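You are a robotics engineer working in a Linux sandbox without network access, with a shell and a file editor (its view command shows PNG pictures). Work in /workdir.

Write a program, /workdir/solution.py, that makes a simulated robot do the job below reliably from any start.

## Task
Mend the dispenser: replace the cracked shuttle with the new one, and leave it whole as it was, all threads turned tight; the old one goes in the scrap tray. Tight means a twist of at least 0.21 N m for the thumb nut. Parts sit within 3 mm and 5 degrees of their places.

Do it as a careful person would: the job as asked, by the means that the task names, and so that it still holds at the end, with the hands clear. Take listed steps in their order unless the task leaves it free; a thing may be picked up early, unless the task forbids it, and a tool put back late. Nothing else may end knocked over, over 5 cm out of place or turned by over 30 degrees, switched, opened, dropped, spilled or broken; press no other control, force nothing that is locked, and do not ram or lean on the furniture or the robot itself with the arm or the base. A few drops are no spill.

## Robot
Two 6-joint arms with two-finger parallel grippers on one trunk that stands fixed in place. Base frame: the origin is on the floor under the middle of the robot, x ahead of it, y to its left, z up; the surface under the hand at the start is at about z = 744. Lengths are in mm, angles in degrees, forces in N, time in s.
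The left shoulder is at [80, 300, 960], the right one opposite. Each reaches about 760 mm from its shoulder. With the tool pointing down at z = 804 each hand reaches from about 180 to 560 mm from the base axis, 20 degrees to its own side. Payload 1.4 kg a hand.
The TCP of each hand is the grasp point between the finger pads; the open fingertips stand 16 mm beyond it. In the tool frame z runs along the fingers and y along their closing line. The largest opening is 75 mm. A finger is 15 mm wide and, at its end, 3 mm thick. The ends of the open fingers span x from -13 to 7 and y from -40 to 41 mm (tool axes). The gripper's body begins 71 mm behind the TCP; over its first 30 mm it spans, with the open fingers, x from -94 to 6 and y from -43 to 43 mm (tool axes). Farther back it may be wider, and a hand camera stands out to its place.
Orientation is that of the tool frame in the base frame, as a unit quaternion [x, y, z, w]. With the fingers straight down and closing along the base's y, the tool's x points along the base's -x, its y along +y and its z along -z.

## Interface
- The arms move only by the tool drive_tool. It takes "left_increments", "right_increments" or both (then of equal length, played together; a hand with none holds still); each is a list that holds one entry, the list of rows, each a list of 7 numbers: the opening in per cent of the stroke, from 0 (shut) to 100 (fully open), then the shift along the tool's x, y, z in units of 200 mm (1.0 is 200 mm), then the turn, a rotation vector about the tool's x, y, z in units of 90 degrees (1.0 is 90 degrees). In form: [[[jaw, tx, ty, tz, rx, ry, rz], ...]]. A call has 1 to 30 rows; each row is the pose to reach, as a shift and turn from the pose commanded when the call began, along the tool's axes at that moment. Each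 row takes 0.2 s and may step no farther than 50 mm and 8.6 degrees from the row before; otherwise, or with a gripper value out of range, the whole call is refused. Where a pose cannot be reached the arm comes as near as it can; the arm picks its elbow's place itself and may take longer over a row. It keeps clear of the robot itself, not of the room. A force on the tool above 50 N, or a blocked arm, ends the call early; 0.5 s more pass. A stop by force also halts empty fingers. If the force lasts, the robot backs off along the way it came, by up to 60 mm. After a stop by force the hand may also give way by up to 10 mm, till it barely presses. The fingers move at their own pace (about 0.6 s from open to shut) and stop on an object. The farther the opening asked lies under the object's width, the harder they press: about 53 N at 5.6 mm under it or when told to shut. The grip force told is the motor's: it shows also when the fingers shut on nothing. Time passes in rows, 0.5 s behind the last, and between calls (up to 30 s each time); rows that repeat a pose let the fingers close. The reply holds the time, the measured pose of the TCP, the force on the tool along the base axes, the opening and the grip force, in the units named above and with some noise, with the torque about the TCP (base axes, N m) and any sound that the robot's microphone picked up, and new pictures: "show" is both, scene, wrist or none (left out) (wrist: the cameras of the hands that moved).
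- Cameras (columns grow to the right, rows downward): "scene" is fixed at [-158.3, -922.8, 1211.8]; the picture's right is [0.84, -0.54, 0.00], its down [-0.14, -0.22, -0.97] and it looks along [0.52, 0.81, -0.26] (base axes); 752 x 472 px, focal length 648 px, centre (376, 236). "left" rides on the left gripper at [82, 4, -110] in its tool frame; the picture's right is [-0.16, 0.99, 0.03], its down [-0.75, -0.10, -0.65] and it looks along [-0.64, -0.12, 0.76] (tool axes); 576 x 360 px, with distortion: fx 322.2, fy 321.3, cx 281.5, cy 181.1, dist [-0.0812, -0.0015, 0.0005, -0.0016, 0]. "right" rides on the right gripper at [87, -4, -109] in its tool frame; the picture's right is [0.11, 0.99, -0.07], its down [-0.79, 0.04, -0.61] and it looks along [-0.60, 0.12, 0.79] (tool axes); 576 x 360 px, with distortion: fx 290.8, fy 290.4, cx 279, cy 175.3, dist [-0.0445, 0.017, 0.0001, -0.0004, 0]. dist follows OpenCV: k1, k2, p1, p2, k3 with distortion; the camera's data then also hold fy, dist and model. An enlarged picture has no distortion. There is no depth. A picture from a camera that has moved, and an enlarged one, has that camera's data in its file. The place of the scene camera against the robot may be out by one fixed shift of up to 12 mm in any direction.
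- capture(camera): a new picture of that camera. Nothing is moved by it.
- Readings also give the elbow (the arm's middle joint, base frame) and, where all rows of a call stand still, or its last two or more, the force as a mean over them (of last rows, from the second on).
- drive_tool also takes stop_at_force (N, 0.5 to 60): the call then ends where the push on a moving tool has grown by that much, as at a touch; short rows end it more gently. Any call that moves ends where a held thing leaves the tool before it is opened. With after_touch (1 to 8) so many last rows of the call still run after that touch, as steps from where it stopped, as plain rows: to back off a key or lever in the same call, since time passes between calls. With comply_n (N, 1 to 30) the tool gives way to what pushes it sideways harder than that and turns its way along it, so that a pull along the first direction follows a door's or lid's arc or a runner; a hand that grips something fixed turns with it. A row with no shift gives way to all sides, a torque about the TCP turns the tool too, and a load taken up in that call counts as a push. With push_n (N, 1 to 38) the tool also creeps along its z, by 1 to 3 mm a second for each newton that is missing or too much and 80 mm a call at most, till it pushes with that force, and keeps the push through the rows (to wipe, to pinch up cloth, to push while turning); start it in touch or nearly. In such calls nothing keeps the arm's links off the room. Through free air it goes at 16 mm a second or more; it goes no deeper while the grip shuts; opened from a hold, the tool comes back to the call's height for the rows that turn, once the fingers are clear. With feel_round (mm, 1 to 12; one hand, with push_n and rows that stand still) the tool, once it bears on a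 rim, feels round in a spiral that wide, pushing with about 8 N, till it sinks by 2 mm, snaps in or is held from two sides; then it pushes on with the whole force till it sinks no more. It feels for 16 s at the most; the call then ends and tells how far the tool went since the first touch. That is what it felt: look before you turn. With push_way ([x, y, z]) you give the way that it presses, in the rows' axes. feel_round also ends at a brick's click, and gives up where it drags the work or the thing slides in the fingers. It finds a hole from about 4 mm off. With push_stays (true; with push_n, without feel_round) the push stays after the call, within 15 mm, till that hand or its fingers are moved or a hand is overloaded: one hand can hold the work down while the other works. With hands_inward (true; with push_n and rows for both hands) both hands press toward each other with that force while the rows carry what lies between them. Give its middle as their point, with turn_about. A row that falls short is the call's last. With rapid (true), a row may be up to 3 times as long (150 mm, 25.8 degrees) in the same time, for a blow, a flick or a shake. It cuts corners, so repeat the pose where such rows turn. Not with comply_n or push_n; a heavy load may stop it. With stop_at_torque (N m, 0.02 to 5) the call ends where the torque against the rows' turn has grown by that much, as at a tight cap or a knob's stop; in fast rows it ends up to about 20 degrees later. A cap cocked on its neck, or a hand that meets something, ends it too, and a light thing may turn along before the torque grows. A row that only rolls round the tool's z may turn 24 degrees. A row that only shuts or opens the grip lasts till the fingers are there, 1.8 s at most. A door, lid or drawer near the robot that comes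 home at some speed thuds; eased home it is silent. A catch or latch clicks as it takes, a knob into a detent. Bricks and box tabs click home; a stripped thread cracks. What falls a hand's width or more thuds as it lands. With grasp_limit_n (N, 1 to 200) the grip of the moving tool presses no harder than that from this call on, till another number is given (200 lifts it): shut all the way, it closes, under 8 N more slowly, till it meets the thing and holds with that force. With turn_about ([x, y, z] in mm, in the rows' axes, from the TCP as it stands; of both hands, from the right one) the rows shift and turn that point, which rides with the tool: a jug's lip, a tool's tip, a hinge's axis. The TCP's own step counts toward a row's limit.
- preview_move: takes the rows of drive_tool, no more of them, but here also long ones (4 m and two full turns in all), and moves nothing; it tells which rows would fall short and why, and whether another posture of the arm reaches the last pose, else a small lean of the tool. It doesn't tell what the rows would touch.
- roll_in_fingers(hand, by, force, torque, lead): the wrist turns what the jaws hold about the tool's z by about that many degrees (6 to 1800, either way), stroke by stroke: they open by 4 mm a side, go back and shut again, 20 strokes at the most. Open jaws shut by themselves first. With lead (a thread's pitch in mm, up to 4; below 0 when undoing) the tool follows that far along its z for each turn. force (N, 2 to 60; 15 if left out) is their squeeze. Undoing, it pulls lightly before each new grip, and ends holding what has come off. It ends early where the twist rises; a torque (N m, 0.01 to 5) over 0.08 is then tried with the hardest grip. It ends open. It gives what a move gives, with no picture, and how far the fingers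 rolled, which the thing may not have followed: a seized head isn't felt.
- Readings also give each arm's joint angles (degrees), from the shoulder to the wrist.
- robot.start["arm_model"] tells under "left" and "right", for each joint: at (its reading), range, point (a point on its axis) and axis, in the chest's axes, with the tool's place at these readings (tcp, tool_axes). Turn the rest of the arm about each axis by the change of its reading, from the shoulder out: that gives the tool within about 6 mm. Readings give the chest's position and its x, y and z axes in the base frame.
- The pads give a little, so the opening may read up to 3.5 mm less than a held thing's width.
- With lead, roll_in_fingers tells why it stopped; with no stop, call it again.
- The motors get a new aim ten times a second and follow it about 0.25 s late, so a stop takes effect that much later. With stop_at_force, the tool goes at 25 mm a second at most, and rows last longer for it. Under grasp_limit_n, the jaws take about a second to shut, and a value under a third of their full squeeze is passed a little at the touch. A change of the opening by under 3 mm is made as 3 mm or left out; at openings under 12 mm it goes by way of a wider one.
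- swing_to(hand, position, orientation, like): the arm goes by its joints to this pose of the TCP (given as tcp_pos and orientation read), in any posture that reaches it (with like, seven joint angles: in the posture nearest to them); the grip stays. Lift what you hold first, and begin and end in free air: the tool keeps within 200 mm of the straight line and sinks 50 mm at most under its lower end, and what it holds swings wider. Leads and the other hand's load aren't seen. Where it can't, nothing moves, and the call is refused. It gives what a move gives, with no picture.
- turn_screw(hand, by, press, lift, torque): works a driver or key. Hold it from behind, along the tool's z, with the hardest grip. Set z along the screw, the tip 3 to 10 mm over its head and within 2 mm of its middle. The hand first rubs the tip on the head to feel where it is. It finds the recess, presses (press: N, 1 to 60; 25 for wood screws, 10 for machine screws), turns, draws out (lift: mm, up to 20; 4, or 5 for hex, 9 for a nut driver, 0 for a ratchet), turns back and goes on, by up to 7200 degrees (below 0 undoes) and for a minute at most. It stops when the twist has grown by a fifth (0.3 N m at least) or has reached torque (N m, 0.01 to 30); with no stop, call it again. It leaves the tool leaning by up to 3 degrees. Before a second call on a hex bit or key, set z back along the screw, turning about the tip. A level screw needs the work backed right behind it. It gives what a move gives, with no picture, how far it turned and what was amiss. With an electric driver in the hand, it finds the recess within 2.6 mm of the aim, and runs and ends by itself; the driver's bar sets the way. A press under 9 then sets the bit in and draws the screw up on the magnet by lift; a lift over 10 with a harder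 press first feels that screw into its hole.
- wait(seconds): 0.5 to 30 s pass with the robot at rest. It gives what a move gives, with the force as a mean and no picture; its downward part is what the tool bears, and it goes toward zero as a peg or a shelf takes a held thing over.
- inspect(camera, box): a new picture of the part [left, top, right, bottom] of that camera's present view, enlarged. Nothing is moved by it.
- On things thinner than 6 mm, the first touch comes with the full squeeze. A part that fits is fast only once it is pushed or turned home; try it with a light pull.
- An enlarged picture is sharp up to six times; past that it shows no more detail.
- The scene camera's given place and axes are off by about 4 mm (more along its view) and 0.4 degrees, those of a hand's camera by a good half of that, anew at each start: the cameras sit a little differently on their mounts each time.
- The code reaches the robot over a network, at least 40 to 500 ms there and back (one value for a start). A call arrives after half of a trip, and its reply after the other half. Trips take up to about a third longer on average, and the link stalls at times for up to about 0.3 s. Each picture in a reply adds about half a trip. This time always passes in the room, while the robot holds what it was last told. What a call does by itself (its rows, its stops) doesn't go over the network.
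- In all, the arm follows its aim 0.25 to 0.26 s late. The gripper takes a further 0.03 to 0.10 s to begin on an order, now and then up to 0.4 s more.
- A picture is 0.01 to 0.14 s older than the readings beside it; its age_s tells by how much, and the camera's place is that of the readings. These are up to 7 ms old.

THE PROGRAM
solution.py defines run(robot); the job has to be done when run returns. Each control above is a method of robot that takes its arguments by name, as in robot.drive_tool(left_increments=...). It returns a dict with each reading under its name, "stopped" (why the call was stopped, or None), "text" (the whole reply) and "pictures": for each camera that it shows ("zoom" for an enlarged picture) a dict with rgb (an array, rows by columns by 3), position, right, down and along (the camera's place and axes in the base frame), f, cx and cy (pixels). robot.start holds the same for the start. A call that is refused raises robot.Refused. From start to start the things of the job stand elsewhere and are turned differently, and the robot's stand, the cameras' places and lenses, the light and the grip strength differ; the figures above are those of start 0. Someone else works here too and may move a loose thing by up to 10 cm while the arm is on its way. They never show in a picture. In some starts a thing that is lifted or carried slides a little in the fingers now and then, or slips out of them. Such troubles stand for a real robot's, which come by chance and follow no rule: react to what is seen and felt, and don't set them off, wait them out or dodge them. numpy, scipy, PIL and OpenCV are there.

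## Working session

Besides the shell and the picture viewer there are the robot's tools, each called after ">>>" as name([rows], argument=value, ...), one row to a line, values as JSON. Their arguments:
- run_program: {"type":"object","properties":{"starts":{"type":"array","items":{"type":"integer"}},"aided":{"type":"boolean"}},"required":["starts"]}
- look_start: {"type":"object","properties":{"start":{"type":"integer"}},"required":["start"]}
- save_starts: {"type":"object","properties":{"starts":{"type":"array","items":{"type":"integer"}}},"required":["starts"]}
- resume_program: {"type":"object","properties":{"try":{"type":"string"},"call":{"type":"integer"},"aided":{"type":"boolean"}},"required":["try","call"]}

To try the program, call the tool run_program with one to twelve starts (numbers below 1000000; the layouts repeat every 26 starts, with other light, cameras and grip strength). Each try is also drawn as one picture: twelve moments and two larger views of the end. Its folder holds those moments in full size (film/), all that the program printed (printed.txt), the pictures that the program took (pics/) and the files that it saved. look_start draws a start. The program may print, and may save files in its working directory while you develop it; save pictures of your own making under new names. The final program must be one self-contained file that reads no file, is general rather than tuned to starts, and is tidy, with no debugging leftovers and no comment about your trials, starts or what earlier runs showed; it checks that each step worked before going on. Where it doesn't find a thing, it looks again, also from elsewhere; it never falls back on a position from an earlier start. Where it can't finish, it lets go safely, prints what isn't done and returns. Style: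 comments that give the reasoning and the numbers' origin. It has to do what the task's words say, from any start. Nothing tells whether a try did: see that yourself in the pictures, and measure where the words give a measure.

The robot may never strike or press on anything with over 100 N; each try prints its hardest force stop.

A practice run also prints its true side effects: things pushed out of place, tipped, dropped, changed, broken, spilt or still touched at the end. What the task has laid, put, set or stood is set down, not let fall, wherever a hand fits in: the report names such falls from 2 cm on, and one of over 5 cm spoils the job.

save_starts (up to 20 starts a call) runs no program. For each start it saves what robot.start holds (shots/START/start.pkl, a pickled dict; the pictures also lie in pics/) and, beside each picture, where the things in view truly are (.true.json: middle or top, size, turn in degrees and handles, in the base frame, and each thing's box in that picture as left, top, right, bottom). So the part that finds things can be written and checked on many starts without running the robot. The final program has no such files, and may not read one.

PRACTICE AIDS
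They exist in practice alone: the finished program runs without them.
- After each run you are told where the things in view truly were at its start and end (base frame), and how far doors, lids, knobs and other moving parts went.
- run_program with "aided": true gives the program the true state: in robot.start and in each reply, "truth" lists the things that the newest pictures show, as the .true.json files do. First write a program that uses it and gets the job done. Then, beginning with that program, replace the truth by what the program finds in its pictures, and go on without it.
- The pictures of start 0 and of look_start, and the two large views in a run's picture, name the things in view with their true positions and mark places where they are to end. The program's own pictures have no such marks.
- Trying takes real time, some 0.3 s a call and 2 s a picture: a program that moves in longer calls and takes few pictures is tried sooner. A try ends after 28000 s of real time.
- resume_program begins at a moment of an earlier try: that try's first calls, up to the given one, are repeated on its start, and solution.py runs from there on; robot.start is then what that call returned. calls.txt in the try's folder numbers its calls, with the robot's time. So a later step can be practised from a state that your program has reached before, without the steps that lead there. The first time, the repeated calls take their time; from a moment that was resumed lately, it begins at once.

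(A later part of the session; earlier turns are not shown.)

```bash
cd /workdir && cat src/e4.py src/e4m.py tools/build.py tools/truth.py tools/geom.py tools/mont.py; cat runs/009_start16/log.txt; ls runs/009_start16
```

```text
class Rig:
    def __init__(s, robot):
        s.link=Link(robot); s.L=Arm(s.link,'left'); s.R=Arm(s.link,'right'); s.O,k=truth_pose(robot.start['truth']); s.parts=Parts(k); s.obs=[]
        s.nuts=[shift(x,0,s.parts.nut_seat) for x in s.parts.rod_x]; s.stack=np.eye(4); s.sh=shift(z=s.parts.channel_floor)
    def bodies(s):
        p=s.parts; return [(p.base,np.eye(4)),(p.guide,s.stack),(p.tube,s.stack),(p.top,s.stack),(p.shuttle,s.sh)]
    def nutb(s): return [(s.parts.nut,s.O@N) for N in s.nuts]
    def look(s,A,reach=0,name=None):
        v=A.picture(); T=s.O
        if reach:
            a,b=slide(v,[(b,T@P) for b,P in s.bodies()],s.nutb(),reach); r=v.rays([a,b]); T=nudged(T,np.r_[0,0,0,np.degrees(np.cross(*r))],v.camera[:3,3])
        T,share=fit([v],s.bodies(),T,[10,10,10,4,4,4] if reach else [3,3,3,1,1,1],s.nutb(),A.tool()[:3,3],(10,8,6,4,3,2,1.5) if reach else (8,5,3,2,1.5))
        true=s.O@inv(T)@A.tool(); A.residue=offset(A.linkage.tool(A.angles()+A.offsets),true); v.camera=true@A.mount
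        log('look',A.side,share,'res',A.residue); s.obs.append((A,A.angles(),inv(v.camera)@s.O))
        if name: overlay(name,v,[(b,s.O@P) for b,P in s.bodies()]+s.nutb())
        return v
    def calib(s,A):
        obs=[o for o in s.obs if o[0] is A]
        def res(x):
            O=nudged(s.O,np.r_[x[6:9],0,0,x[9]]); m=shift(z=130)
            return np.r_[np.concatenate([offset(O@m,A.linkage.tool(q+x[:6])@A.mount@T@m)/[1,1,1,.2,.2,.2] for _,q,T in obs]),x/np.r_[[3]*6,[2]*3,.5]]
        x=least_squares(res,np.zeros(10)).x; true=A.tool(); A.offsets=x[:6]; A.residue=offset(A.linkage.tool(A.angles()+A.offsets),true); log('calib',x,A.residue)
    def prepare(s,A,headings=(0,40,-40)):
        T=A.tool(); A.move(pose(T[:3,:3],[T[0,3]-20,T[1,3],max(T[2,3],970)]))
        c=apply(s.O,[0,0,150]); az=bearing(c-A.linkage.root); shots=[]
        for h in headings:
            R=hand_axes(az+h,22 if A is s.L else 40); G=pose(R,c+R@[0,0,-70]+about(2,az+h)@[-30 if A is s.L else -70,0,0])
            A.move(G); 
            if not shots:
                shots=[(A.picture(),A.width()),(View(s.link.start['pictures'][A.side]),75.)]; A.learn_mount(shots)
            s.look(A,40,'cal'); s.calib(A)
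    def nut_hand(s,N,h,tilt,dz=0):
        R=hand_axes(h,tilt); return pose(R,apply(s.O,N[:3,3])+about(2,h)@[-3,0,3+dz]-R@TIP)
    def fit_nut(s,A,i,name=None,doubt=(.3,.3,2,.5,.5,.01)):
        N=s.O@s.nuts[i]; v=A.picture(apply(N,[0,0,5]),60); others=[(b,s.O@P) for b,P in s.bodies()]
        N,share=fit([v],[(s.parts.nut,np.eye(4))],N,doubt,others,reaches=(12,8,5,3,2)); s.nuts[i]=inv(s.O)@N
        log('nut',i,s.nuts[i][:3,3]-[s.parts.rod_x[i],0,s.parts.nut_seat],rotvec(s.nuts[i]),share)
        if name: overlay(name,v,[(s.parts.nut,N)]+others)
def dither(q,amp=1.,n=6):
    a=np.array([.9,1.,-1.4,1.,1.,1.])*amp
    return [q+a*(-1)**k*(1-k/n) for k in range(n)]+[q]
def run(robot):
    try: main(Rig(robot))
    except Exception: log(traceback.format_exc()); print('crash')
    finally: dump()
def main(g):
    L=g.L; g.prepare(L); i=0; tilt=25
    az=bearing(apply(g.O,g.nuts[i][:3,3])-L.linkage.root)
    rng=np.random.default_rng(0)
    G0=g.nut_hand(g.nuts[i],az,tilt,35); L.move(G0); g.look(L); keep=L.residue.copy()
    for mode in ('plain','rest','d1','d2'):
        E=[]
        for j in range(8):
            L.residue=keep.copy(); G=shift(*rng.uniform(-4,4,3))@G0; q=L.angles_for(G)
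            L.play({'plain':[q],'rest':[q]*8,'d1':[q]+dither(q,1),'d2':[q]+dither(q,2,10)}[mode]); dq=L.angles()-q
            g.look(L); E.append(np.r_[offset(G,L.tool())[:3],dq])
        log('MODE',mode,'\n',np.array(E),np.std(E,0))
    hs=[h for h in range(-110,111,5) if L.slack(g.nut_hand(g.nuts[i],az+h,tilt,15))>6]; log('range',hs[0],hs[-1]); h0,h1=az+max(hs[0],-80),az+min(hs[-1],80)
    L.opening=42; L.move(g.nut_hand(g.nuts[i],h0,tilt,30)); g.look(L); g.calib(L); L.move(g.nut_hand(g.nuts[i],h0,tilt),10); g.look(L,name='at')
    for st in range(30):
        g.fit_nut(L,i,'nut' if st%4==0 else None)
        z=g.nuts[i][2,3]-g.parts.nut_seat
        L.move(g.nut_hand(g.nuts[i],h0,tilt)); L.grip(0); 
        L.play([L.angles_for(g.nut_hand(g.nuts[i],h,tilt,0)) for h in np.linspace(h0,h1,12)[1:]],rapid=True)
        if z>5 or st%4==3:
            z0=L.reading()[2,3]; L.move(g.nut_hand(g.nuts[i],h1,tilt,14),rest=2); log('pull',L.reading()[2,3]-z0)
            if L.reading()[2,3]-z0>4: g.look(L,name='off'); truly(g.link,'thumb nut'); break
            L.move(g.nut_hand(g.nuts[i],h1,tilt,0))
        L.grip(42); L.play([L.angles_for(g.nut_hand(g.nuts[i],h,tilt,1)) for h in np.linspace(h1,h0,12)[1:]],rapid=True); g.look(L)
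        if st<4: truly(g.link,'thumb nut','dispenser base')
import sys,glob,re
# build.py final | build.py dev [extra files]
mode=sys.argv[1]; files=sorted(glob.glob('/workdir/lib/[0a-z]_*.py'))
parts=[open(f).read().strip('\n') for f in files]
if mode=='final':
    parts=['\n'.join(l for l in p.split('\n') if '#DBG' not in l) for p in parts]
else:
    parts+= [open('/workdir/lib/debug.py').read()]+[open(f).read() for f in sys.argv[2:]]
out='\n\n\n'.join(parts)+'\n'
out=out.replace('"""\n\n\nimport','"""\n\nimport')
open('/workdir/solution.py' if mode!='mod' else '/workdir/tools/sol.py','w').write(out)
import json,numpy as np
def things(s):
    seen={}
    for c in ['scene','left','right']:
        for t in json.load(open(f'/workdir/shots/{s}/pics/000_{c}.true.json'))['things']:
            if 'centre' in t: seen[(t['name'],tuple(t['centre']))]=t
    return list(seen.values())
def scale(th):
    d={t['name']:t for t in th if 'centre' in t}
    a=list(d['dispenser base']['size'])+[d['top plate']['size'][0]]
    return sum(a)/(134+163+164+126)
if __name__=='__main__':
    np.set_printoptions(precision=2,suppress=True,linewidth=200)
    acc={}
    for s in range(26):
        th=things(s); d={t['name']:t for t in th}; k=scale(th)
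        b=d['dispenser base']; z0=(sum(b['foot_top_z'])/2+b['centre'][2])/2-82*k; c=np.array(d['top plate']['centre'][:2]); a=np.radians(b['yaw'])
        R=np.array([[np.cos(a),-np.sin(a)],[np.sin(a),np.cos(a)]])
        for t in th:
            if 'shirt' in t['name'] or 'leaflet' in t['name'] or 'tray' in t['name']: continue
            p=R.T@(np.array(t['centre'][:2])-c)/k
            if t['name']=='thumb nut': p[0]=abs(p[0])
            acc.setdefault(t['name'],[]).append(np.r_[np.array(t['size'])/k,p,(np.array(t['foot_top_z'])-z0)/k])
    for n,v in acc.items(): print(n,len(v),np.mean(v,0),np.std(v,0))
import sys,json; sys.path.insert(0,'/workdir/src'); sys.path.insert(0,'/workdir/tools')
from vis import *
import truth
from PIL import Image
np.set_printoptions(precision=2,suppress=True,linewidth=200)
G0=dict(fz0=2.5,fz1=9.7,fy0=-87,bx=63,by0=-26,by1=71,bz=50,ch=17,rod=3,knob=9,hub=8,hubz=156.6,sw=16,sk=-46,sr=58,srz=78,cx=28,cy0=-80,cy1=-32,cz=24,nh=3.6,kz=169.6,pr=5)
def model(g):
    return [Prism('foot',rect(-67,67,g['fy0'],g['fy0']+163),g['fz0'],g['fz1']),
      Prism('block',rect(-g['bx'],g['bx'],g['by0'],g['by1']),g['fz1'],g['bz']),
      Prism('cheek',rect(-g['bx'],-g['ch'],g['by0'],g['by1']),g['bz'],66.6,rims=(1,)),
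      Prism('cheek',rect(g['ch'],g['bx'],g['by0'],g['by1']),g['bz'],66.6,rims=(1,)),
      Prism('cup',rect(-g['cx'],g['cx'],g['cy0'],g['cy1']),g['fz1'],g['cz']),
      Prism('rod',disc(g['rod'],50),66.6,164),Prism('rod',disc(g['rod'],-50),66.6,164),
      Prism('guide',rect(-63,63,-26,26,g['pr']),66.6,74.6),
      Prism('tube',disc(25),74.6,144.6),
      Prism('top',rect(-63,63,-26,26,g['pr']),144.6,152.6),
      Prism('knob',disc(g['knob']),152.6,g['kz']),
      *[p for x in(-50,50) for p in (Prism('nut',disc(12.5,x),g['hubz'],167.6),Prism('hub',disc(g['hub'],x),152.6,g['hubz']),Prism('bore',disc(g['nh'],x),160,167.6,False,(1,),False))],
      Prism('sh',rect(-g['sw'],g['sw'],g['sk'],66),50,66),Prism('shk',rect(-16,16,-60,g['sk']),50,80),Prism('shr',rect(-g['sw'],g['sw'],g['sr'],66),66,g['srz'])]
def load(f):
    p=json.load(open(f[:-4]+'.json')); p['rgb']=np.array(Image.open(f).convert('RGB')); return View(p)
def disp_pose(th):
    d={t['name']:t for t in th if 'centre' in t}; k=truth.scale(th); b=d['dispenser base']
    nuts=[t['centre'] for t in th if t['name']=='thumb nut']
    c=np.mean([d['top plate']['centre']]+nuts,0) if len(nuts)==2 else d['top plate']['centre']
    z=np.mean([b['foot_top_z'][0],b['foot_top_z'][1]-164*k,b['centre'][2]-82*k,d['top plate']['foot_top_z'][1]-170.6*k,d['top plate']['foot_top_z'][0]-138.6*k,d['top plate']['centre'][2]-154.6*k])
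    return pose(rot([0,0,b['yaw']]),[c[0],c[1],z]),k
def fit_pose(v,M,T,k,reaches=(24,16,10,6,4,3,3),gap=5,mask=None,use=None,rotprior=3.,mid=(0,0,90)):
    """T object in camera"""
    for reach in reaches:
        i,t=sample(M,inv(T)[:3,3]/k,v.f[0],gap,use); P,D=points(M,i,t)
        uv,n=normals(v,apply(T,P*k),D@T[:3,:3].T)
        ok=(uv>3).all(1)&(uv<[v.w-4,v.h-4]).all(1)
        if mask is not None: ok[ok]=mask[uv[ok,1].astype(int),uv[ok,0].astype(int)]
        i,t,P,uv,n=i[ok],t[ok],P[ok],uv[ok],n[ok]
        pos,st=peaks(v,uv,n,reach,k=4)
        for it in range(5):
            sg=max(.5,reach*.5*.8**it)
            Pc=apply(T,P*k); r0=((v.project(Pc)-uv)*n).sum(1); r=pos-r0[:,None]
            w=np.minimum(st,15)*np.exp(-.5*(r/sg)**2); W=w.sum(1); rr=(w*r).sum(1)/(W+1e-9); W=W/(W+3)
            c=apply(T,np.array(mid)*k)
            gx=np.stack([((v.project(Pc+.1*e)-uv)*n).sum(1)-r0 for e in np.eye(3)],1)*10
            Jm=np.c_[gx,np.cross(Pc-c,gx)*np.pi/180]
            lam=np.diag([0,0,.002,rotprior*.03,rotprior*.03,rotprior*.03])*sg**2*30
            d=np.linalg.solve(Jm.T@(Jm*W[:,None])+lam+1e-6*np.eye(6),Jm.T@(W*rr))*1.3
            T=pose(None,c+d[:3])@pose(rot(d[3:]))@pose(None,-c)@T
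    return T,dict(i=i,t=t,uv=uv,n=n,pos=pos,st=st,W=W,r=rr)
def shift_search(v,M,T,k,R=60,mask=None,use=None):
    i,t=sample(M,inv(T)[:3,3]/k,v.f[0],6,use); P,D=points(M,i,t); uv,n=normals(v,apply(T,P*k),D@T[:3,:3].T)
    im=cv2.GaussianBlur(v.img,(0,0),1.5); gx=cv2.Sobel(im,-1,1,0)/8; gy=cv2.Sobel(im,-1,0,1)/8
    a,b,c=(gx*gx).sum(2),(gx*gy).sum(2),(gy*gy).sum(2); den=a+c+8
    c2=cv2.GaussianBlur((a-c)/den,(0,0),1.5); s2=cv2.GaussianBlur(2*b/den,(0,0),1.5)
    if mask is not None: c2*=mask; s2*=mask
    pad=2*R; c2=np.pad(c2,pad); s2=np.pad(s2,pad); sc=np.zeros((2*R+1,2*R+1))
    for (u,w),(nx,ny) in zip(np.round(uv).astype(int),n):
        if -R<=u<v.w+R and -R<=w<v.h+R:
            sl=np.s_[w+R:w+3*R+1,u+R:u+3*R+1]; sc+=(nx*nx-ny*ny)*c2[sl]+2*nx*ny*s2[sl]
    dv,du=np.array(np.unravel_index(sc.argmax(),sc.shape))-R
    m=uv.mean(0); r=v.rays([m,m+[du,dv]]); r/=np.linalg.norm(r,axis=1)[:,None]
    return pose(rot(np.degrees(np.cross(r[0],r[1]))))@T
if __name__=='__main__':
    fs=[('003_start1',1),('003_start4',1),('004_start8',1),('004_start8',2),('004_start12',1),('004_start12',2)]
    g=dict(G0); V=[]
    for d,j in fs:
        v=load(f'/workdir/runs/{d}/pics/00{j}_zoom.png'); O,k=disp_pose(truth.things(int(d.split('start')[1])))
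        T=shift_search(v,model(g),inv(v.T)@O,k,70); V.append([v,T,k])
    keys=list(g)
    for rnd,reach in enumerate([12,10,8,6,5,4,3,3]):
        H=np.eye(len(keys))*3.; bb=np.zeros(len(keys)); M=model(g); Ms=[model({**g,q:g[q]+.1}) for q in keys]
        for e in V:
            v,T,k=e; T,o=fit_pose(v,M,T,k,(reach,reach),rotprior=300); e[1]=T
            f=lambda Mm:((v.project(apply(T,points(Mm,o['i'],o['t'])[0]*k))-o['uv'])*o['n']).sum(1)
            r0=f(M); Jm=np.stack([(f(m)-r0)*10 for m in Ms],1)
            r=o['pos']-r0[:,None]; w=np.minimum(o['st'],15)*np.exp(-.5*(r/(reach*.5))**2); W=w.sum(1); rr=(w*r).sum(1)/(W+1e-9); W=W/(W+3)
            H+=Jm.T@(Jm*W[:,None]); bb+=Jm.T@(W*rr)
        for q,x in zip(keys,np.linalg.solve(H,bb)): g[q]+=x
    print({q:round(float(x),1) for q,x in g.items()})
    for j,(v,T,k) in enumerate(V):
        M=model(g); i,t=sample(M,inv(T)[:3,3]/k,v.f[0],2); draw(v,v.project(apply(T,points(M,i,t)[0]*k)),f'/tmp/g{j}.png',1,col=(0,0,255) if j in(2,3) else (0,255,0))
import sys,glob
from PIL import Image, ImageDraw
# mont.py out cols scale files...
out,cols,sc=sys.argv[1],int(sys.argv[2]),float(sys.argv[3])
fs=sys.argv[4:]
ims=[Image.open(f).convert('RGB') for f in fs]
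ims=[i.resize((int(i.width*sc),int(i.height*sc)),Image.LANCZOS) for i in ims]
w=max(i.width for i in ims);h=max(i.height for i in ims)
rows=(len(ims)+cols-1)//cols
im=Image.new('RGB',(w*cols,h*rows))
d=ImageDraw.Draw(im)
for k,i in enumerate(ims):
    im.paste(i,(w*(k%cols),h*(k//cols)))
    d.text((w*(k%cols)+3,h*(k//cols)+3),'/'.join(fs[k].split('/')[-3:]).replace('pics/',''),fill=(255,255,0))
im.save(out,quality=90)
    #1 drive L 4r t1.4 p[376.5,302.7,965.6] F[-4.4,0.4,-3.5] M[-0.01,-0.1,-0.01] w75.0 g0.2 
    #2 drive L 6r t3.3 p[470.5,211.0,952.1] F[3.9,0.6,1.3] M[-0.01,-0.01,-0.04] w75.0 g0.1 
    #3 cap left
    mount left [-0.83 -1.41  0.29] 0.91
    #4 cap left
    look left 0.82 res [-2.46  4.29 -3.21 -1.48  3.32  0.25]
    calib [ 1.37  1.86 -2.19  3.24  2.33  0.24 -0.68 -0.04 -0.52  0.06] [ 0.95  0.12  0.71 -0.    0.06 -0.07]
    #5 drive L 6r t5.8 p[479.3,166.7,957.7] F[-6.3,3.7,-3.7] M[0.06,-0.07,-0.05] w75.0 g0.1 
    #6 cap left
    look left 0.82 res [ 1.88  0.14  0.5  -0.32  0.02 -0.31]
    calib [ 1.4   1.92 -2.22  3.15  2.48  0.23 -0.89 -0.22 -0.67  0.17] [ 1.49  0.48  0.8  -0.16  0.02 -0.31]
    #7 drive L 12r t9.3 p[494.0,236.2,955.3] F[-3.9,-0.2,-0.7] M[0.04,-0.05,0.06] w75.0 g0.1 
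    #8 cap left
    look left 0.87 res [ 2.25 -1.73  0.99 -0.01  0.11 -0.52]
    calib [ 1.31  1.84 -2.12  3.17  2.48  0.2  -1.77 -0.12 -0.72  0.22] [ 2.83 -1.08  0.92 -0.    0.07 -0.46]
    #9 drive L 7r t11.8 p[500.0,240.8,946.9] F[5.1,-0.5,1.7] M[-0.04,0.1,-0.05] w75.0 g0.1 
    #10 cap left
    look left 0.91 res [ 1.36 -0.25  0.05 -0.04 -0.03 -0.21]
    #11 drive L 1r t12.9 p[499.8,237.4,947.3] F[-4.0,1.3,-2.5] M[-0.06,-0.01,-0.04] w75.0 g0.1 
    #12 cap left
    look left 0.93 res [ 2.11  0.03  0.35 -0.04 -0.01 -0.2 ]
    #13 drive L 1r t14.1 p[497.8,239.8,950.4] F[6.4,-1.7,1.2] M[-0.03,-0.06,0.03] w75.0 g0.0 
    #14 cap left
    look left 0.91 res [ 1.46 -1.84  0.31 -0.05 -0.05 -0.35]
    #15 drive L 1r t15.2 p[500.6,239.9,951.7] F[-5.8,0.9,-1.7] M[0.01,0.02,0.02] w75.0 g0.0 
    #16 cap left
    look left 0.92 res [ 1.   -2.12  0.87 -0.03  0.04 -0.5 ]
    #17 drive L 1r t16.4 p[502.3,240.3,945.9] F[-7.8,0.2,-2.0] M[0.04,0.09,0.07] w75.0 g0.0 
    #18 cap left
    look left 0.92 res [ 0.97 -2.35  1.24  0.04 -0.01 -0.41]
    #19 drive L 1r t17.5 p[503.4,236.8,951.3] F[-0.9,0.3,0.0] M[-0.01,-0.04,-0.04] w75.0 g0.1 
    #20 cap left
    look left 0.92 res [ 1.85  0.18  0.94 -0.02  0.03 -0.11]
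    #21 drive L 1r t18.6 p[498.6,240.0,947.7] F[4.6,-1.2,1.7] M[0.02,0.05,0.01] w75.0 g0.0 
    #22 cap left
    look left 0.91 res [ 1.21 -2.09  0.02 -0.08  0.05 -0.42]
    #23 drive L 1r t19.8 p[499.6,238.6,945.5] F[0.4,0.0,3.1] M[0.04,0.13,-0.01] w75.0 g0.0 
    #24 cap left
    look left 0.9 res [ 1.41 -0.89  0.9  -0.05 -0.12 -0.38]
< truncated lines 239-259 >
... 1.   -0.06  0.02 -0.28]
    #33 drive L 8r t31.3 p[502.5,238.7,947.8] F[-0.4,0.09,-0.25] M[0.01,0.0,-0.01] w75.0 g0.0 
    #34 cap left
    look left 0.93 res [ 1.38 -1.42  0.52 -0.02 -0.02 -0.39]
    #35 drive L 8r t33.8 p[500.2,240.2,948.8] F[1.43,-0.85,-0.72] M[0.0,-0.03,0.01] w75.0 g0.1 
    #36 cap left
    look left 0.91 res [ 1.44 -2.23  0.16  0.07  0.02 -0.45]
    #37 drive L 8r t36.3 p[500.0,238.6,947.2] F[3.51,-0.39,0.94] M[0.01,0.03,0.0] w75.0 g0.0 
    #38 cap left
    look left 0.92 res [ 1.32 -0.57  0.43 -0.03  0.04 -0.31]
    #39 drive L 8r t38.9 p[500.3,237.8,947.7] F[-3.2,0.87,-1.18] M[0.03,0.0,-0.02] w75.0 g0.2 
    #40 cap left
    look left 0.92 res [ 1.31 -0.01  0.66 -0.04 -0.03 -0.34]
    #41 drive L 8r t41.4 p[503.8,236.8,952.0] F[-3.39,1.07,-1.19] M[0.03,-0.02,-0.05] w75.0 g0.0 
    #42 cap left
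    look left 0.9 res [ 1.73  0.05  0.69 -0.02  0.05 -0.27]
    MODE rest 
 [[-0.35 -0.52  1.66 -0.13 -0.25  0.2  -0.08 -0.18  0.08]
 [-1.72 -3.09  0.88 -0.22 -0.17  0.15  0.2  -0.18 -0.02]
 [ 0.77 -0.76  1.74 -0.05  0.24 -0.54  0.39 -0.1   0.25]
 [ 0.09 -1.82 -0.13 -0.14  0.23 -0.24  0.21 -0.15  0.05]
 [-0.3  -4.11 -4.36 -0.34  0.57  0.08 -0.09 -0.2  -0.15]
 [ 0.45 -1.49 -0.83 -0.21  0.48 -0.5   0.35 -0.14  0.09]
 [-1.15  0.15 -0.66 -0.09  0.09  0.07  0.17 -0.13  0.09]
 [ 0.42  0.18  1.67 -0.04 -0.23  0.16 -0.18 -0.04  0.14]] [0.8  1.43 1.92 0.09 0.3  0.28 0.2  0.05 0.11]
    #43 drive L 8r t44.0 p[496.6,241.3,950.6] F[-1.1,-0.6,-0.6] M[-0.01,-0.02,-0.01] w75.0 g0.2 
    #44 cap left
    look left 0.92 res [ 1.43 -0.95  0.43 -0.14 -0.08 -0.3 ]
    #45 drive L 8r t46.5 p[499.1,241.3,945.8] F[-0.7,0.4,-0.1] M[0.01,-0.02,0.02] w75.0 g0.1 
    #46 cap left
    look left 0.93 res [ 1.56 -0.58  0.74 -0.02 -0.03 -0.22]
    #47 drive L 8r t49.0 p[498.6,235.6,948.1] F[2.5,-0.3,-0.1] M[-0.04,0.04,-0.01] w75.0 g0.1 
    #48 cap left
    look left 0.92 res [ 1.27 -0.53  0.42 -0.08  0.03 -0.28]
    #49 drive L 8r t51.5 p[502.6,236.9,945.7] F[-0.1,0.3,-0.1] M[0.01,-0.04,-0.03] w75.0 g0.1 
    #50 cap left
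    look left 0.93 res [ 1.46 -0.92  0.7  -0.02 -0.1  -0.25]
    #51 drive L 8r t54.1 p[499.5,235.7,945.0] F[0.3,0.4,-0.5] M[-0.01,0.01,-0.03] w75.0 g0.1 
    #52 cap left
    look left 0.92 res [ 1.05 -0.65  0.62  0.01 -0.1  -0.26]
    #53 drive L 8r t56.8 p[501.3,236.4,949.9] F[3.9,-0.6,1.0] M[0.03,0.04,-0.03] w75.0 g0.1 
    #54 cap left
    look left 0.93 res [ 1.3  -0.76  0.44 -0.05  0.03 -0.3 ]
    #55 drive L 8r t59.3 p[497.9,241.8,947.5] F[-1.3,0.4,-0.8] M[0.01,-0.03,-0.03] w75.0 g0.1 
    #56 cap left
    look left 0.93 res [ 1.17 -0.82  0.75  0.01 -0.04 -0.27]
    #57 drive L 8r t61.9 p[496.8,239.1,951.6] F[-0.8,0.6,-1.2] M[-0.02,-0.03,-0.02] w75.0 g0.0 
    #58 cap left
    look left 0.93 res [ 1.38 -0.96  0.33 -0.02 -0.09 -0.35]
    MODE d1 
 [[-0.64 -1.38 -0.99 -0.11  0.18 -0.01  0.15 -0.    0.04]
 [ 0.78 -1.31  0.22 -0.13  0.23 -0.23  0.07 -0.03  0.03]
 [-0.78 -1.08 -0.94 -0.19  0.12  0.07  0.05 -0.19  0.01]
 [-0.34 -0.74  0.04  0.02  0.22 -0.25  0.36  0.17  0.25]
 [-0.68 -1.47 -0.96 -0.11  0.39 -0.32  0.37  0.11  0.12]
 [-0.03 -1.65 -0.97 -0.18  0.15  0.07 -0.14 -0.08  0.01]
 [-0.51 -1.6  -0.46 -0.15  0.14  0.02  0.01 -0.03  0.01]
 [-0.66 -1.93 -1.23 -0.18  0.31 -0.21  0.33 -0.04 -0.03]] [0.48 0.34 0.5  0.06 0.09 0.15 0.17 0.1  0.08]
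    #59 drive L 12r t65.3 p[499.5,241.6,949.8] F[-0.3,-0.7,0.7] M[-0.04,0.0,-0.03] w75.0 g0.0 
    #60 cap left
    look left 0.92 res [ 1.29 -1.93  0.39 -0.07  0.02 -0.47]
    #61 drive L 12r t68.6 p[499.6,239.3,952.9] F[-1.8,0.1,0.0] M[0.01,-0.03,-0.01] w75.0 g0.1 
    #62 cap left
    look left 0.91 res [ 1.49 -0.56  0.5  -0.03 -0.04 -0.26]
    #63 drive L 12r t72.0 p[504.1,238.0,950.7] F[-1.0,0.6,-1.2] M[0.0,0.03,0.03] w75.0 g0.0 
    #64 cap left
    look left 0.92 res [ 1.44 -0.99  0.76 -0.05  0.06 -0.36]
    #65 drive L 12r t75.3 p[500.5,239.3,950.9] F[-4.0,0.7,-2.0] M[0.01,-0.02,-0.01] w75.0 g0.1 
    #66 cap left
    look left 0.93 res [ 1.56 -0.63  0.51 -0.1  -0.09 -0.25]
    #67 drive L 12r t78.7 p[500.3,241.1,951.6] F[1.0,-1.2,0.5] M[0.0,0.05,0.0] w75.0 g0.3 
    #68 cap left
    look left 0.92 res [ 1.27 -0.96  0.5  -0.03  0.05 -0.22]
    #69 drive L 12r t82.1 p[504.0,236.9,950.7] F[4.5,-1.3,1.4] M[0.02,0.09,0.03] w75.0 g0.1 
    #70 cap left
    look left 0.91 res [ 1.46 -1.77  0.42 -0.02  0.07 -0.38]
    #71 drive L 12r t85.4 p[503.7,243.5,944.7] F[0.2,-0.5,0.7] M[0.02,-0.03,0.02] w75.0 g0.1 
    #72 cap left
    look left 0.9 res [ 1.62 -1.43  0.57  0.   -0.05 -0.37]
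    #73 drive L 12r t88.8 p[503.2,242.9,952.1] F[-2.4,0.2,-1.4] M[-0.02,-0.02,0.01] w75.0 g0.1 
    #74 cap left
    look left 0.92 res [ 1.49 -1.3   0.8  -0.07  0.02 -0.33]
    MODE d2 
 [[-0.73 -2.98  0.36 -0.15 -0.06  0.07  0.04  0.08 -0.01]
 [-0.32 -1.19 -0.4  -0.14  0.11 -0.01  0.08 -0.01  0.14]
 [-0.08 -1.53 -0.61 -0.13 -0.02  0.34 -0.35 -0.02  0.16]
 [ 0.08 -0.51 -0.78 -0.13  0.19 -0.03  0.05 -0.23  0.21]
 [ 0.26 -0.72  0.54 -0.01  0.03 -0.06 -0.03  0.04  0.26]
 [-0.03 -0.63 -0.73  0.06  0.05  0.16 -0.11 -0.14  0.02]
 [-0.17 -0.6  -0.79  0.08  0.19 -0.04  0.15  0.12  0.31]
 [-0.29 -1.18 -0.69 -0.02  0.08  0.17 -0.09  0.04  0.12]] [0.28 0.76 0.5  0.09 0.08 0.13 0.15 0.11 0.1 ]
    range -95 95
    #75 drive L 12r t92.1 p[505.5,242.6,942.1] F[-9.5,0.6,-3.1] M[-0.04,-0.02,0.05] w42.0 g0.0 
    #76 cap left
    look left 0.86 res [ 3.59 -1.22  2.9   0.37 -0.06 -0.23]
    calib [ 1.15  1.1  -0.88  2.66  2.44  0.05 -4.6   0.34 -1.35  0.31] [ 6.38 -0.26  2.98  0.34 -0.1  -0.21]
    #77 drive L 4r t94.1 p[503.3,242.4,909.4] F[6.5,0.2,2.1] M[0.02,0.05,0.0] w42.0 g0.1 
    #78 cap left
    look left 0.83 res [ 6.31  0.41  0.71  0.11 -0.12 -0.14]
    #79 ins left
    nut 0 [-0.54  0.26  0.13] [ 0.   -0.36  0.  ] 0.84
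    #80 drive L 1r t95.5 p[503.6,243.5,909.3] F[-5.7,0.4,-2.5] M[0.02,-0.09,0.0] w42.0 g0.0 
    #81 drive L 1r t96.8 p[503.7,243.4,911.7] F[-0.92,-0.5,-0.11] M[0.01,-0.04,-0.02] w23.5 g53.9 
    #82 drive L 11r rapid=True t99.8 p[502.9,236.8,914.8] F[-9.2,2.7,-1.7] M[0.05,0.15,-0.07] w23.5 g53.6 
    #83 drive L 1r t100.7 p[503.7,235.6,915.4] F[-4.01,1.74,-1.24] M[-0.01,0.03,-0.03] w41.5 g0.2 
    #84 drive L 11r rapid=True t103.6 p[503.5,243.2,913.4] F[-7.7,-0.2,-2.4] M[0.01,-0.07,0.05] w41.5 g0.1 
    #85 cap left
    look left 0.85 res [ 6.41 -0.76  1.97  0.06 -0.18 -0.32]
    #86 cap scene
    TRUTH [('dispenser base', [522.0, 196.0, 818.0], -61.0, 0), ('thumb nut', [502.0, 242.0, 897.0], 99.0, 0), ('thumb nut', [551.0, 154.0, 897.0], -61.0, 0)]
    #87 ins left
    nut 0 [-0.96  0.46  0.73] [-0.24 -0.42  0.  ] 0.88
    #88 drive L 1r t105.3 p[504.3,245.7,913.6] F[0.1,-0.5,0.4] M[0.02,0.01,0.04] w41.5 g0.1 
    #89 drive L 1r t106.4 p[503.8,246.1,913.2] F[0.98,-0.53,0.7] M[0.02,0.01,0.01] w23.6 g54.1 
    #90 drive L 11r rapid=True t109.3 p[502.2,235.0,916.2] F[-6.9,2.6,-1.6] M[0.11,0.22,-0.08] w23.6 g53.7 
    #91 drive L 1r t110.3 p[503.2,235.2,914.4] F[-4.53,1.72,-0.92] M[-0.04,-0.02,-0.04] w41.7 g0.0 
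    #92 drive L 11r rapid=True t113.2 p[503.3,245.1,912.9] F[-8.7,-0.2,-2.4] M[-0.03,-0.09,0.03] w41.7 g0.2 
    #93 cap left
    look left 0.88 res [ 6.38 -0.17  2.11 -0.01 -0.2  -0.35]
    #94 cap scene
    TRUTH [('dispenser base', [522.0, 196.0, 818.0], -61.0, 0), ('thumb nut', [502.0, 242.0, 898.0], -101.0, 0), ('thumb nut', [551.0, 155.0, 897.0], -61.0, 0)]
    #95 ins left
    nut 0 [-1.04  0.47  1.16] [-0.33 -0.31  0.  ] 0.9
    #96 drive L 1r t114.9 p[503.2,245.5,913.1] F[-4.2,-1.2,-1.1] M[0.01,0.0,0.02] w41.7 g0.1 
    #97 drive L 1r t116.7 p[503.8,245.2,912.6] F[2.25,-0.03,1.61] M[0.0,0.15,-0.03] w23.5 g54.0 
    #98 drive L 11r rapid=True t119.6 p[502.6,235.9,916.3] F[3.5,-1.1,0.7] M[0.04,0.46,-0.08] w23.5 g53.9 
    #99 drive L 1r t120.7 p[503.2,234.6,916.6] F[-4.52,1.87,-1.02] M[-0.01,-0.01,-0.07] w42.5 g0.0 
    #100 drive L 11r rapid=True t123.5 p[503.4,244.5,913.6] F[-8.0,0.1,-1.3] M[0.01,-0.1,0.06] w42.5 g0.1 
    #101 cap left
    look left 0.88 res [ 6.45 -0.64  1.93 -0.01 -0.18 -0.32]
    #102 cap scene
    TRUTH [('dispenser base', [522.0, 196.0, 818.0], -61.0, 0), ('thumb nut', [502.0, 242.0, 898.0], 59.0, 0), ('thumb nut', [551.0, 155.0, 897.0], -61.0, 0)]
    #103 ins left
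    nut 0 [-1.    0.54  1.6 ] [-0.22 -0.35  0.  ] 0.9
    #104 drive L 1r t125.4 p[503.5,244.5,912.9] F[2.1,0.3,-0.3] M[-0.01,-0.01,0.01] w42.5 g0.0 
    #105 drive L 1r t126.4 p[503.5,244.6,912.8] F[-3.67,-0.41,-0.26] M[0.09,-0.02,0.06] w23.5 g53.3 
    #106 drive L 11r rapid=True t129.3 p[502.8,236.6,916.0] F[-8.1,2.6,-2.3] M[0.11,0.01,-0.05] w23.5 g54.4 
    #107 drive L 3r t130.6 p[502.0,236.1,917.0] F[-5.94,2.47,-7.08] M[-0.03,-0.19,-0.06] w23.5 g53.5 
    pull 1.0
    #108 drive L 1r t131.5 p[503.0,236.1,916.2] F[2.5,-0.3,4.6] M[-0.12,0.28,0.03] w23.5 g54.1 
    #109 drive L 1r t132.5 p[502.7,235.4,916.2] F[-0.32,0.22,0.53] M[-0.01,0.05,0.01] w42.5 g0.1 
    #110 drive L 11r rapid=True t135.4 p[503.9,245.1,914.3] F[-5.6,-0.2,-1.8] M[-0.01,-0.03,0.08] w42.5 g0.1 
    #111 cap left
    look left 0.87 res [ 6.75 -0.45  1.84  0.01 -0.28 -0.37]
    #112 cap scene
    TRUTH [('dispenser base', [522.0, 196.0, 818.0], -61.0, 0), ('thumb nut', [502.0, 242.0, 899.0], -141.0, 0), ('thumb nut', [551.0, 155.0, 897.0], -61.0, 0)]
    #113 ins left
    nut 0 [-1.14  0.64  2.16] [-0.08 -0.35  0.  ] 0.88
    #114 drive L 1r t137.2 p[504.2,245.5,914.6] F[0.9,-0.9,0.4] M[-0.03,0.02,0.02] w42.5 g0.2 
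    #115 drive L 1r t138.3 p[503.5,245.2,913.9] F[-6.35,-0.34,0.02] M[0.01,-0.32,0.05] w23.6 g54.0 
    #116 drive L 11r rapid=True t141.1 p[502.2,234.3,917.1] F[-7.5,2.0,-1.7] M[-0.1,0.13,-0.06] w23.6 g53.9 
    #117 drive L 1r t142.2 p[502.4,234.8,917.3] F[-0.36,-0.05,0.14] M[-0.07,0.02,0.01] w41.7 g0.0 
    #118 drive L 11r rapid=True t145.1 p[503.9,244.8,915.3] F[-2.9,-0.3,-1.8] M[0.09,-0.03,0.04] w41.7 g0.1 
    #119 cap left
    look left 0.87 res [ 6.96  0.1   1.9   0.07 -0.26 -0.27]
    #120 ins left
    nut 0 [-1.17  0.63  2.63] [-0.05 -0.32  0.  ] 0.9
    #121 drive L 1r t146.5 p[504.8,244.9,915.6] F[1.1,-0.6,-0.2] M[0.01,-0.03,0.01] w41.7 g0.0 
    #122 drive L 1r t147.6 p[503.6,245.2,915.1] F[-2.67,-0.51,-0.03] M[0.05,-0.11,0.0] w23.5 g53.9 
    #123 drive L 11r rapid=True t150.5 p[502.3,235.8,918.1] F[-6.4,2.4,-1.6] M[0.12,0.21,-0.07] w23.5 g53.5 
    #124 drive L 1r t151.8 p[502.1,234.9,918.4] F[-4.73,1.68,-1.01] M[-0.06,0.02,-0.04] w41.5 g0.2 
    #125 drive L 11r rapid=True t154.6 p[502.5,244.7,915.2] F[-10.0,-0.6,-2.7] M[0.04,-0.06,0.05] w41.5 g0.2 
    #126 cap left
    look left 0.87 res [ 6.71 -0.2   2.4   0.07 -0.27 -0.42]
    #127 ins left
    nut 0 [-1.25  0.63  3.11] [-0.11 -0.31  0.  ] 0.88
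    #128 drive L 1r t156.1 p[502.8,245.3,914.9] F[-2.3,-0.3,-0.1] M[0.01,0.01,0.01] w41.5 g0.0 
    #129 drive L 1r t157.2 p[503.5,245.8,914.4] F[-4.41,-0.41,-0.57] M[0.02,0.01,0.02] w23.8 g54.5 
    #130 drive L 11r rapid=True t160.1 p[502.1,234.8,917.4] F[-8.6,3.3,-2.5] M[-0.02,-0.06,-0.06] w23.8 g54.2 
    #131 drive L 1r t161.2 p[502.6,235.4,916.8] F[1.77,-0.71,0.61] M[-0.01,0.03,0.01] w41.8 g0.0 
    #132 drive L 11r rapid=True t164.0 p[501.9,245.7,915.7] F[-6.1,-1.1,-0.7] M[0.04,-0.07,0.06] w41.8 g0.0 
    #133 cap left
    look left 0.87 res [ 6.39 -0.62  1.93  0.04 -0.22 -0.56]
    #134 ins left
    nut 0 [-1.16  0.6   3.51] [-0.11 -0.34  0.  ] 0.89
    #135 drive L 1r t165.4 p[503.3,245.4,916.5] F[-3.5,-0.9,-0.9] M[0.03,-0.03,0.01] w41.8 g0.1 
    #136 drive L 1r t167.0 p[503.5,244.6,916.5] F[0.01,-0.27,0.84] M[0.0,0.06,-0.05] w23.6 g54.2 
    #137 drive L 11r rapid=True t169.9 p[502.6,236.4,919.3] F[-9.5,2.4,-1.7] M[0.02,-0.07,-0.13] w23.6 g53.8 
    #138 drive L 3r t171.2 p[501.8,235.3,920.3] F[-6.69,2.95,-7.69] M[-0.01,-0.26,-0.03] w23.6 g53.9 
    pull 1.0
    #139 drive L 1r t172.1 p[502.9,235.6,919.6] F[7.5,-3.3,7.7] M[0.02,0.24,0.08] w23.6 g53.7 
    #140 drive L 1r t173.1 p[501.5,235.8,917.4] F[3.15,-1.4,1.72] M[-0.06,0.06,0.02] w41.7 g0.1 
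    #141 drive L 11r rapid=True t176.0 p[504.0,244.8,916.0] F[0.3,-0.3,-0.7] M[0.05,-0.07,0.07] w41.7 g0.0 
    #142 cap left
    look left 0.88 res [ 6.49 -0.52  1.71  0.18 -0.26 -0.45]
    #143 ins left
    nut 0 [-1.11  0.61  3.93] [ 0.06 -0.32  0.  ] 0.87
    #144 drive L 1r t177.4 p[503.9,244.8,915.8] F[-5.5,0.3,-1.6] M[0.02,-0.07,0.03] w41.7 g0.0 
    #145 drive L 1r t178.5 p[503.6,244.3,915.9] F[-4.21,-0.37,-0.19] M[-0.03,-0.27,0.05] w24.0 g53.7 
    #146 drive L 11r rapid=True t181.3 p[502.6,236.0,918.8] F[-8.4,2.6,-2.8] M[0.1,-0.05,-0.1] w24.0 g53.9 
    #147 drive L 1r t182.4 p[502.7,236.0,919.1] F[-0.57,0.0,-0.23] M[-0.02,0.01,-0.03] w41.8 g0.1 
    #148 drive L 11r rapid=True t185.3 p[502.8,245.7,916.7] F[-8.5,-0.9,-2.6] M[-0.04,0.01,0.08] w41.8 g0.0 
    #149 cap left
    look left 0.86 res [ 6.35 -1.02  2.17  0.05 -0.19 -0.72]
    #150 ins left
    nut 0 [-1.14  0.61  4.41] [ 0.07 -0.33  0.  ] 0.86
    #151 drive L 1r t186.7 p[503.8,244.8,916.9] F[7.5,-0.3,0.8] M[0.01,0.06,-0.05] w41.8 g0.0 
    #152 drive L 1r t188.0 p[503.5,245.4,916.7] F[-1.34,-0.5,0.2] M[0.01,-0.02,0.02] w23.6 g53.8 
    #153 drive L 11r rapid=True t191.0 p[502.4,236.4,919.5] F[-9.0,3.0,-2.3] M[0.02,-0.04,-0.06] w23.6 g54.4 
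    #154 drive L 1r t192.1 p[502.7,235.3,919.0] F[-4.91,1.34,-1.46] M[-0.02,-0.03,-0.05] w41.7 g0.1 
    #155 drive L 11r rapid=True t195.0 p[503.4,245.2,916.5] F[-9.5,-0.8,-2.5] M[0.02,-0.06,0.05] w41.7 g0.2 
    #156 cap left
    look left 0.88 res [ 6.51 -0.76  2.22  0.11 -0.19 -0.58]
    #157 ins left
    nut 0 [-1.14  0.69  4.9 ] [ 0.02 -0.36  0.  ] 0.86
    #158 drive L 1r t196.5 p[503.3,244.4,916.7] F[-1.7,-0.1,0.6] M[0.01,0.02,0.03] w41.7 g0.0 
    #159 drive L 1r t197.6 p[503.4,244.8,916.7] F[-4.86,-0.56,-0.29] M[0.05,0.07,0.04] w23.8 g54.4 
    #160 drive L 11r rapid=True t200.4 p[502.6,236.4,919.7] F[-7.6,2.2,-2.3] M[0.09,0.05,-0.05] w23.8 g54.0 
    #161 drive L 1r t201.7 p[503.1,236.4,920.1] F[0.77,-0.24,1.03] M[0.03,0.06,-0.05] w41.8 g0.1 
    #162 drive L 11r rapid=True t204.5 p[501.6,244.9,917.2] F[-2.8,-0.7,-0.5] M[-0.01,-0.05,0.04] w41.8 g0.1 
    #163 cap left
    look left 0.86 res [ 6.73 -0.28  1.99  0.11 -0.16 -0.44]
    #164 ins left
    nut 0 [-1.08  0.68  5.25] [-0.02 -0.34  0.  ] 0.82
    #165 drive L 1r t205.9 p[501.7,244.7,917.1] F[-2.4,-0.1,-1.6] M[0.0,0.02,0.01] w41.8 g0.0 
    #166 drive L 1r t207.5 p[503.6,244.1,916.4] F[-4.28,-0.32,-0.26] M[-0.03,0.03,0.02] w23.5 g54.1 
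    #167 drive L 11r rapid=True t210.3 p[502.3,235.6,919.5] F[-6.3,3.2,-2.8] M[-0.04,-0.03,-0.06] w23.5 g53.9 
    #168 drive L 3r t211.6 p[501.9,235.5,932.7] F[-4.58,1.54,-2.42] M[-0.02,-0.02,0.0] w23.5 g54.0 
    pull 13.2
    #169 cap left
    look left 0.95 res [ 6.88 -0.98  1.95 -0.59 -0.18 -0.65]
    #170 cap scene
    TRUTH [('thumb nut', [502.0, 242.0, 915.0], 56.0, 1), ('thumb nut', [551.0, 155.0, 897.0], -61.0, 0)]
calls.txt
film
film.png
log.txt
o0004_cal.jpg
o0006_cal.jpg
o0008_cal.jpg
o0078_at.jpg
o0079_nut.jpg
o0113_nut.jpg
o0143_nut.jpg
o0169_off.jpg
pics
printed.txt
rec.pkl
solution.py
```

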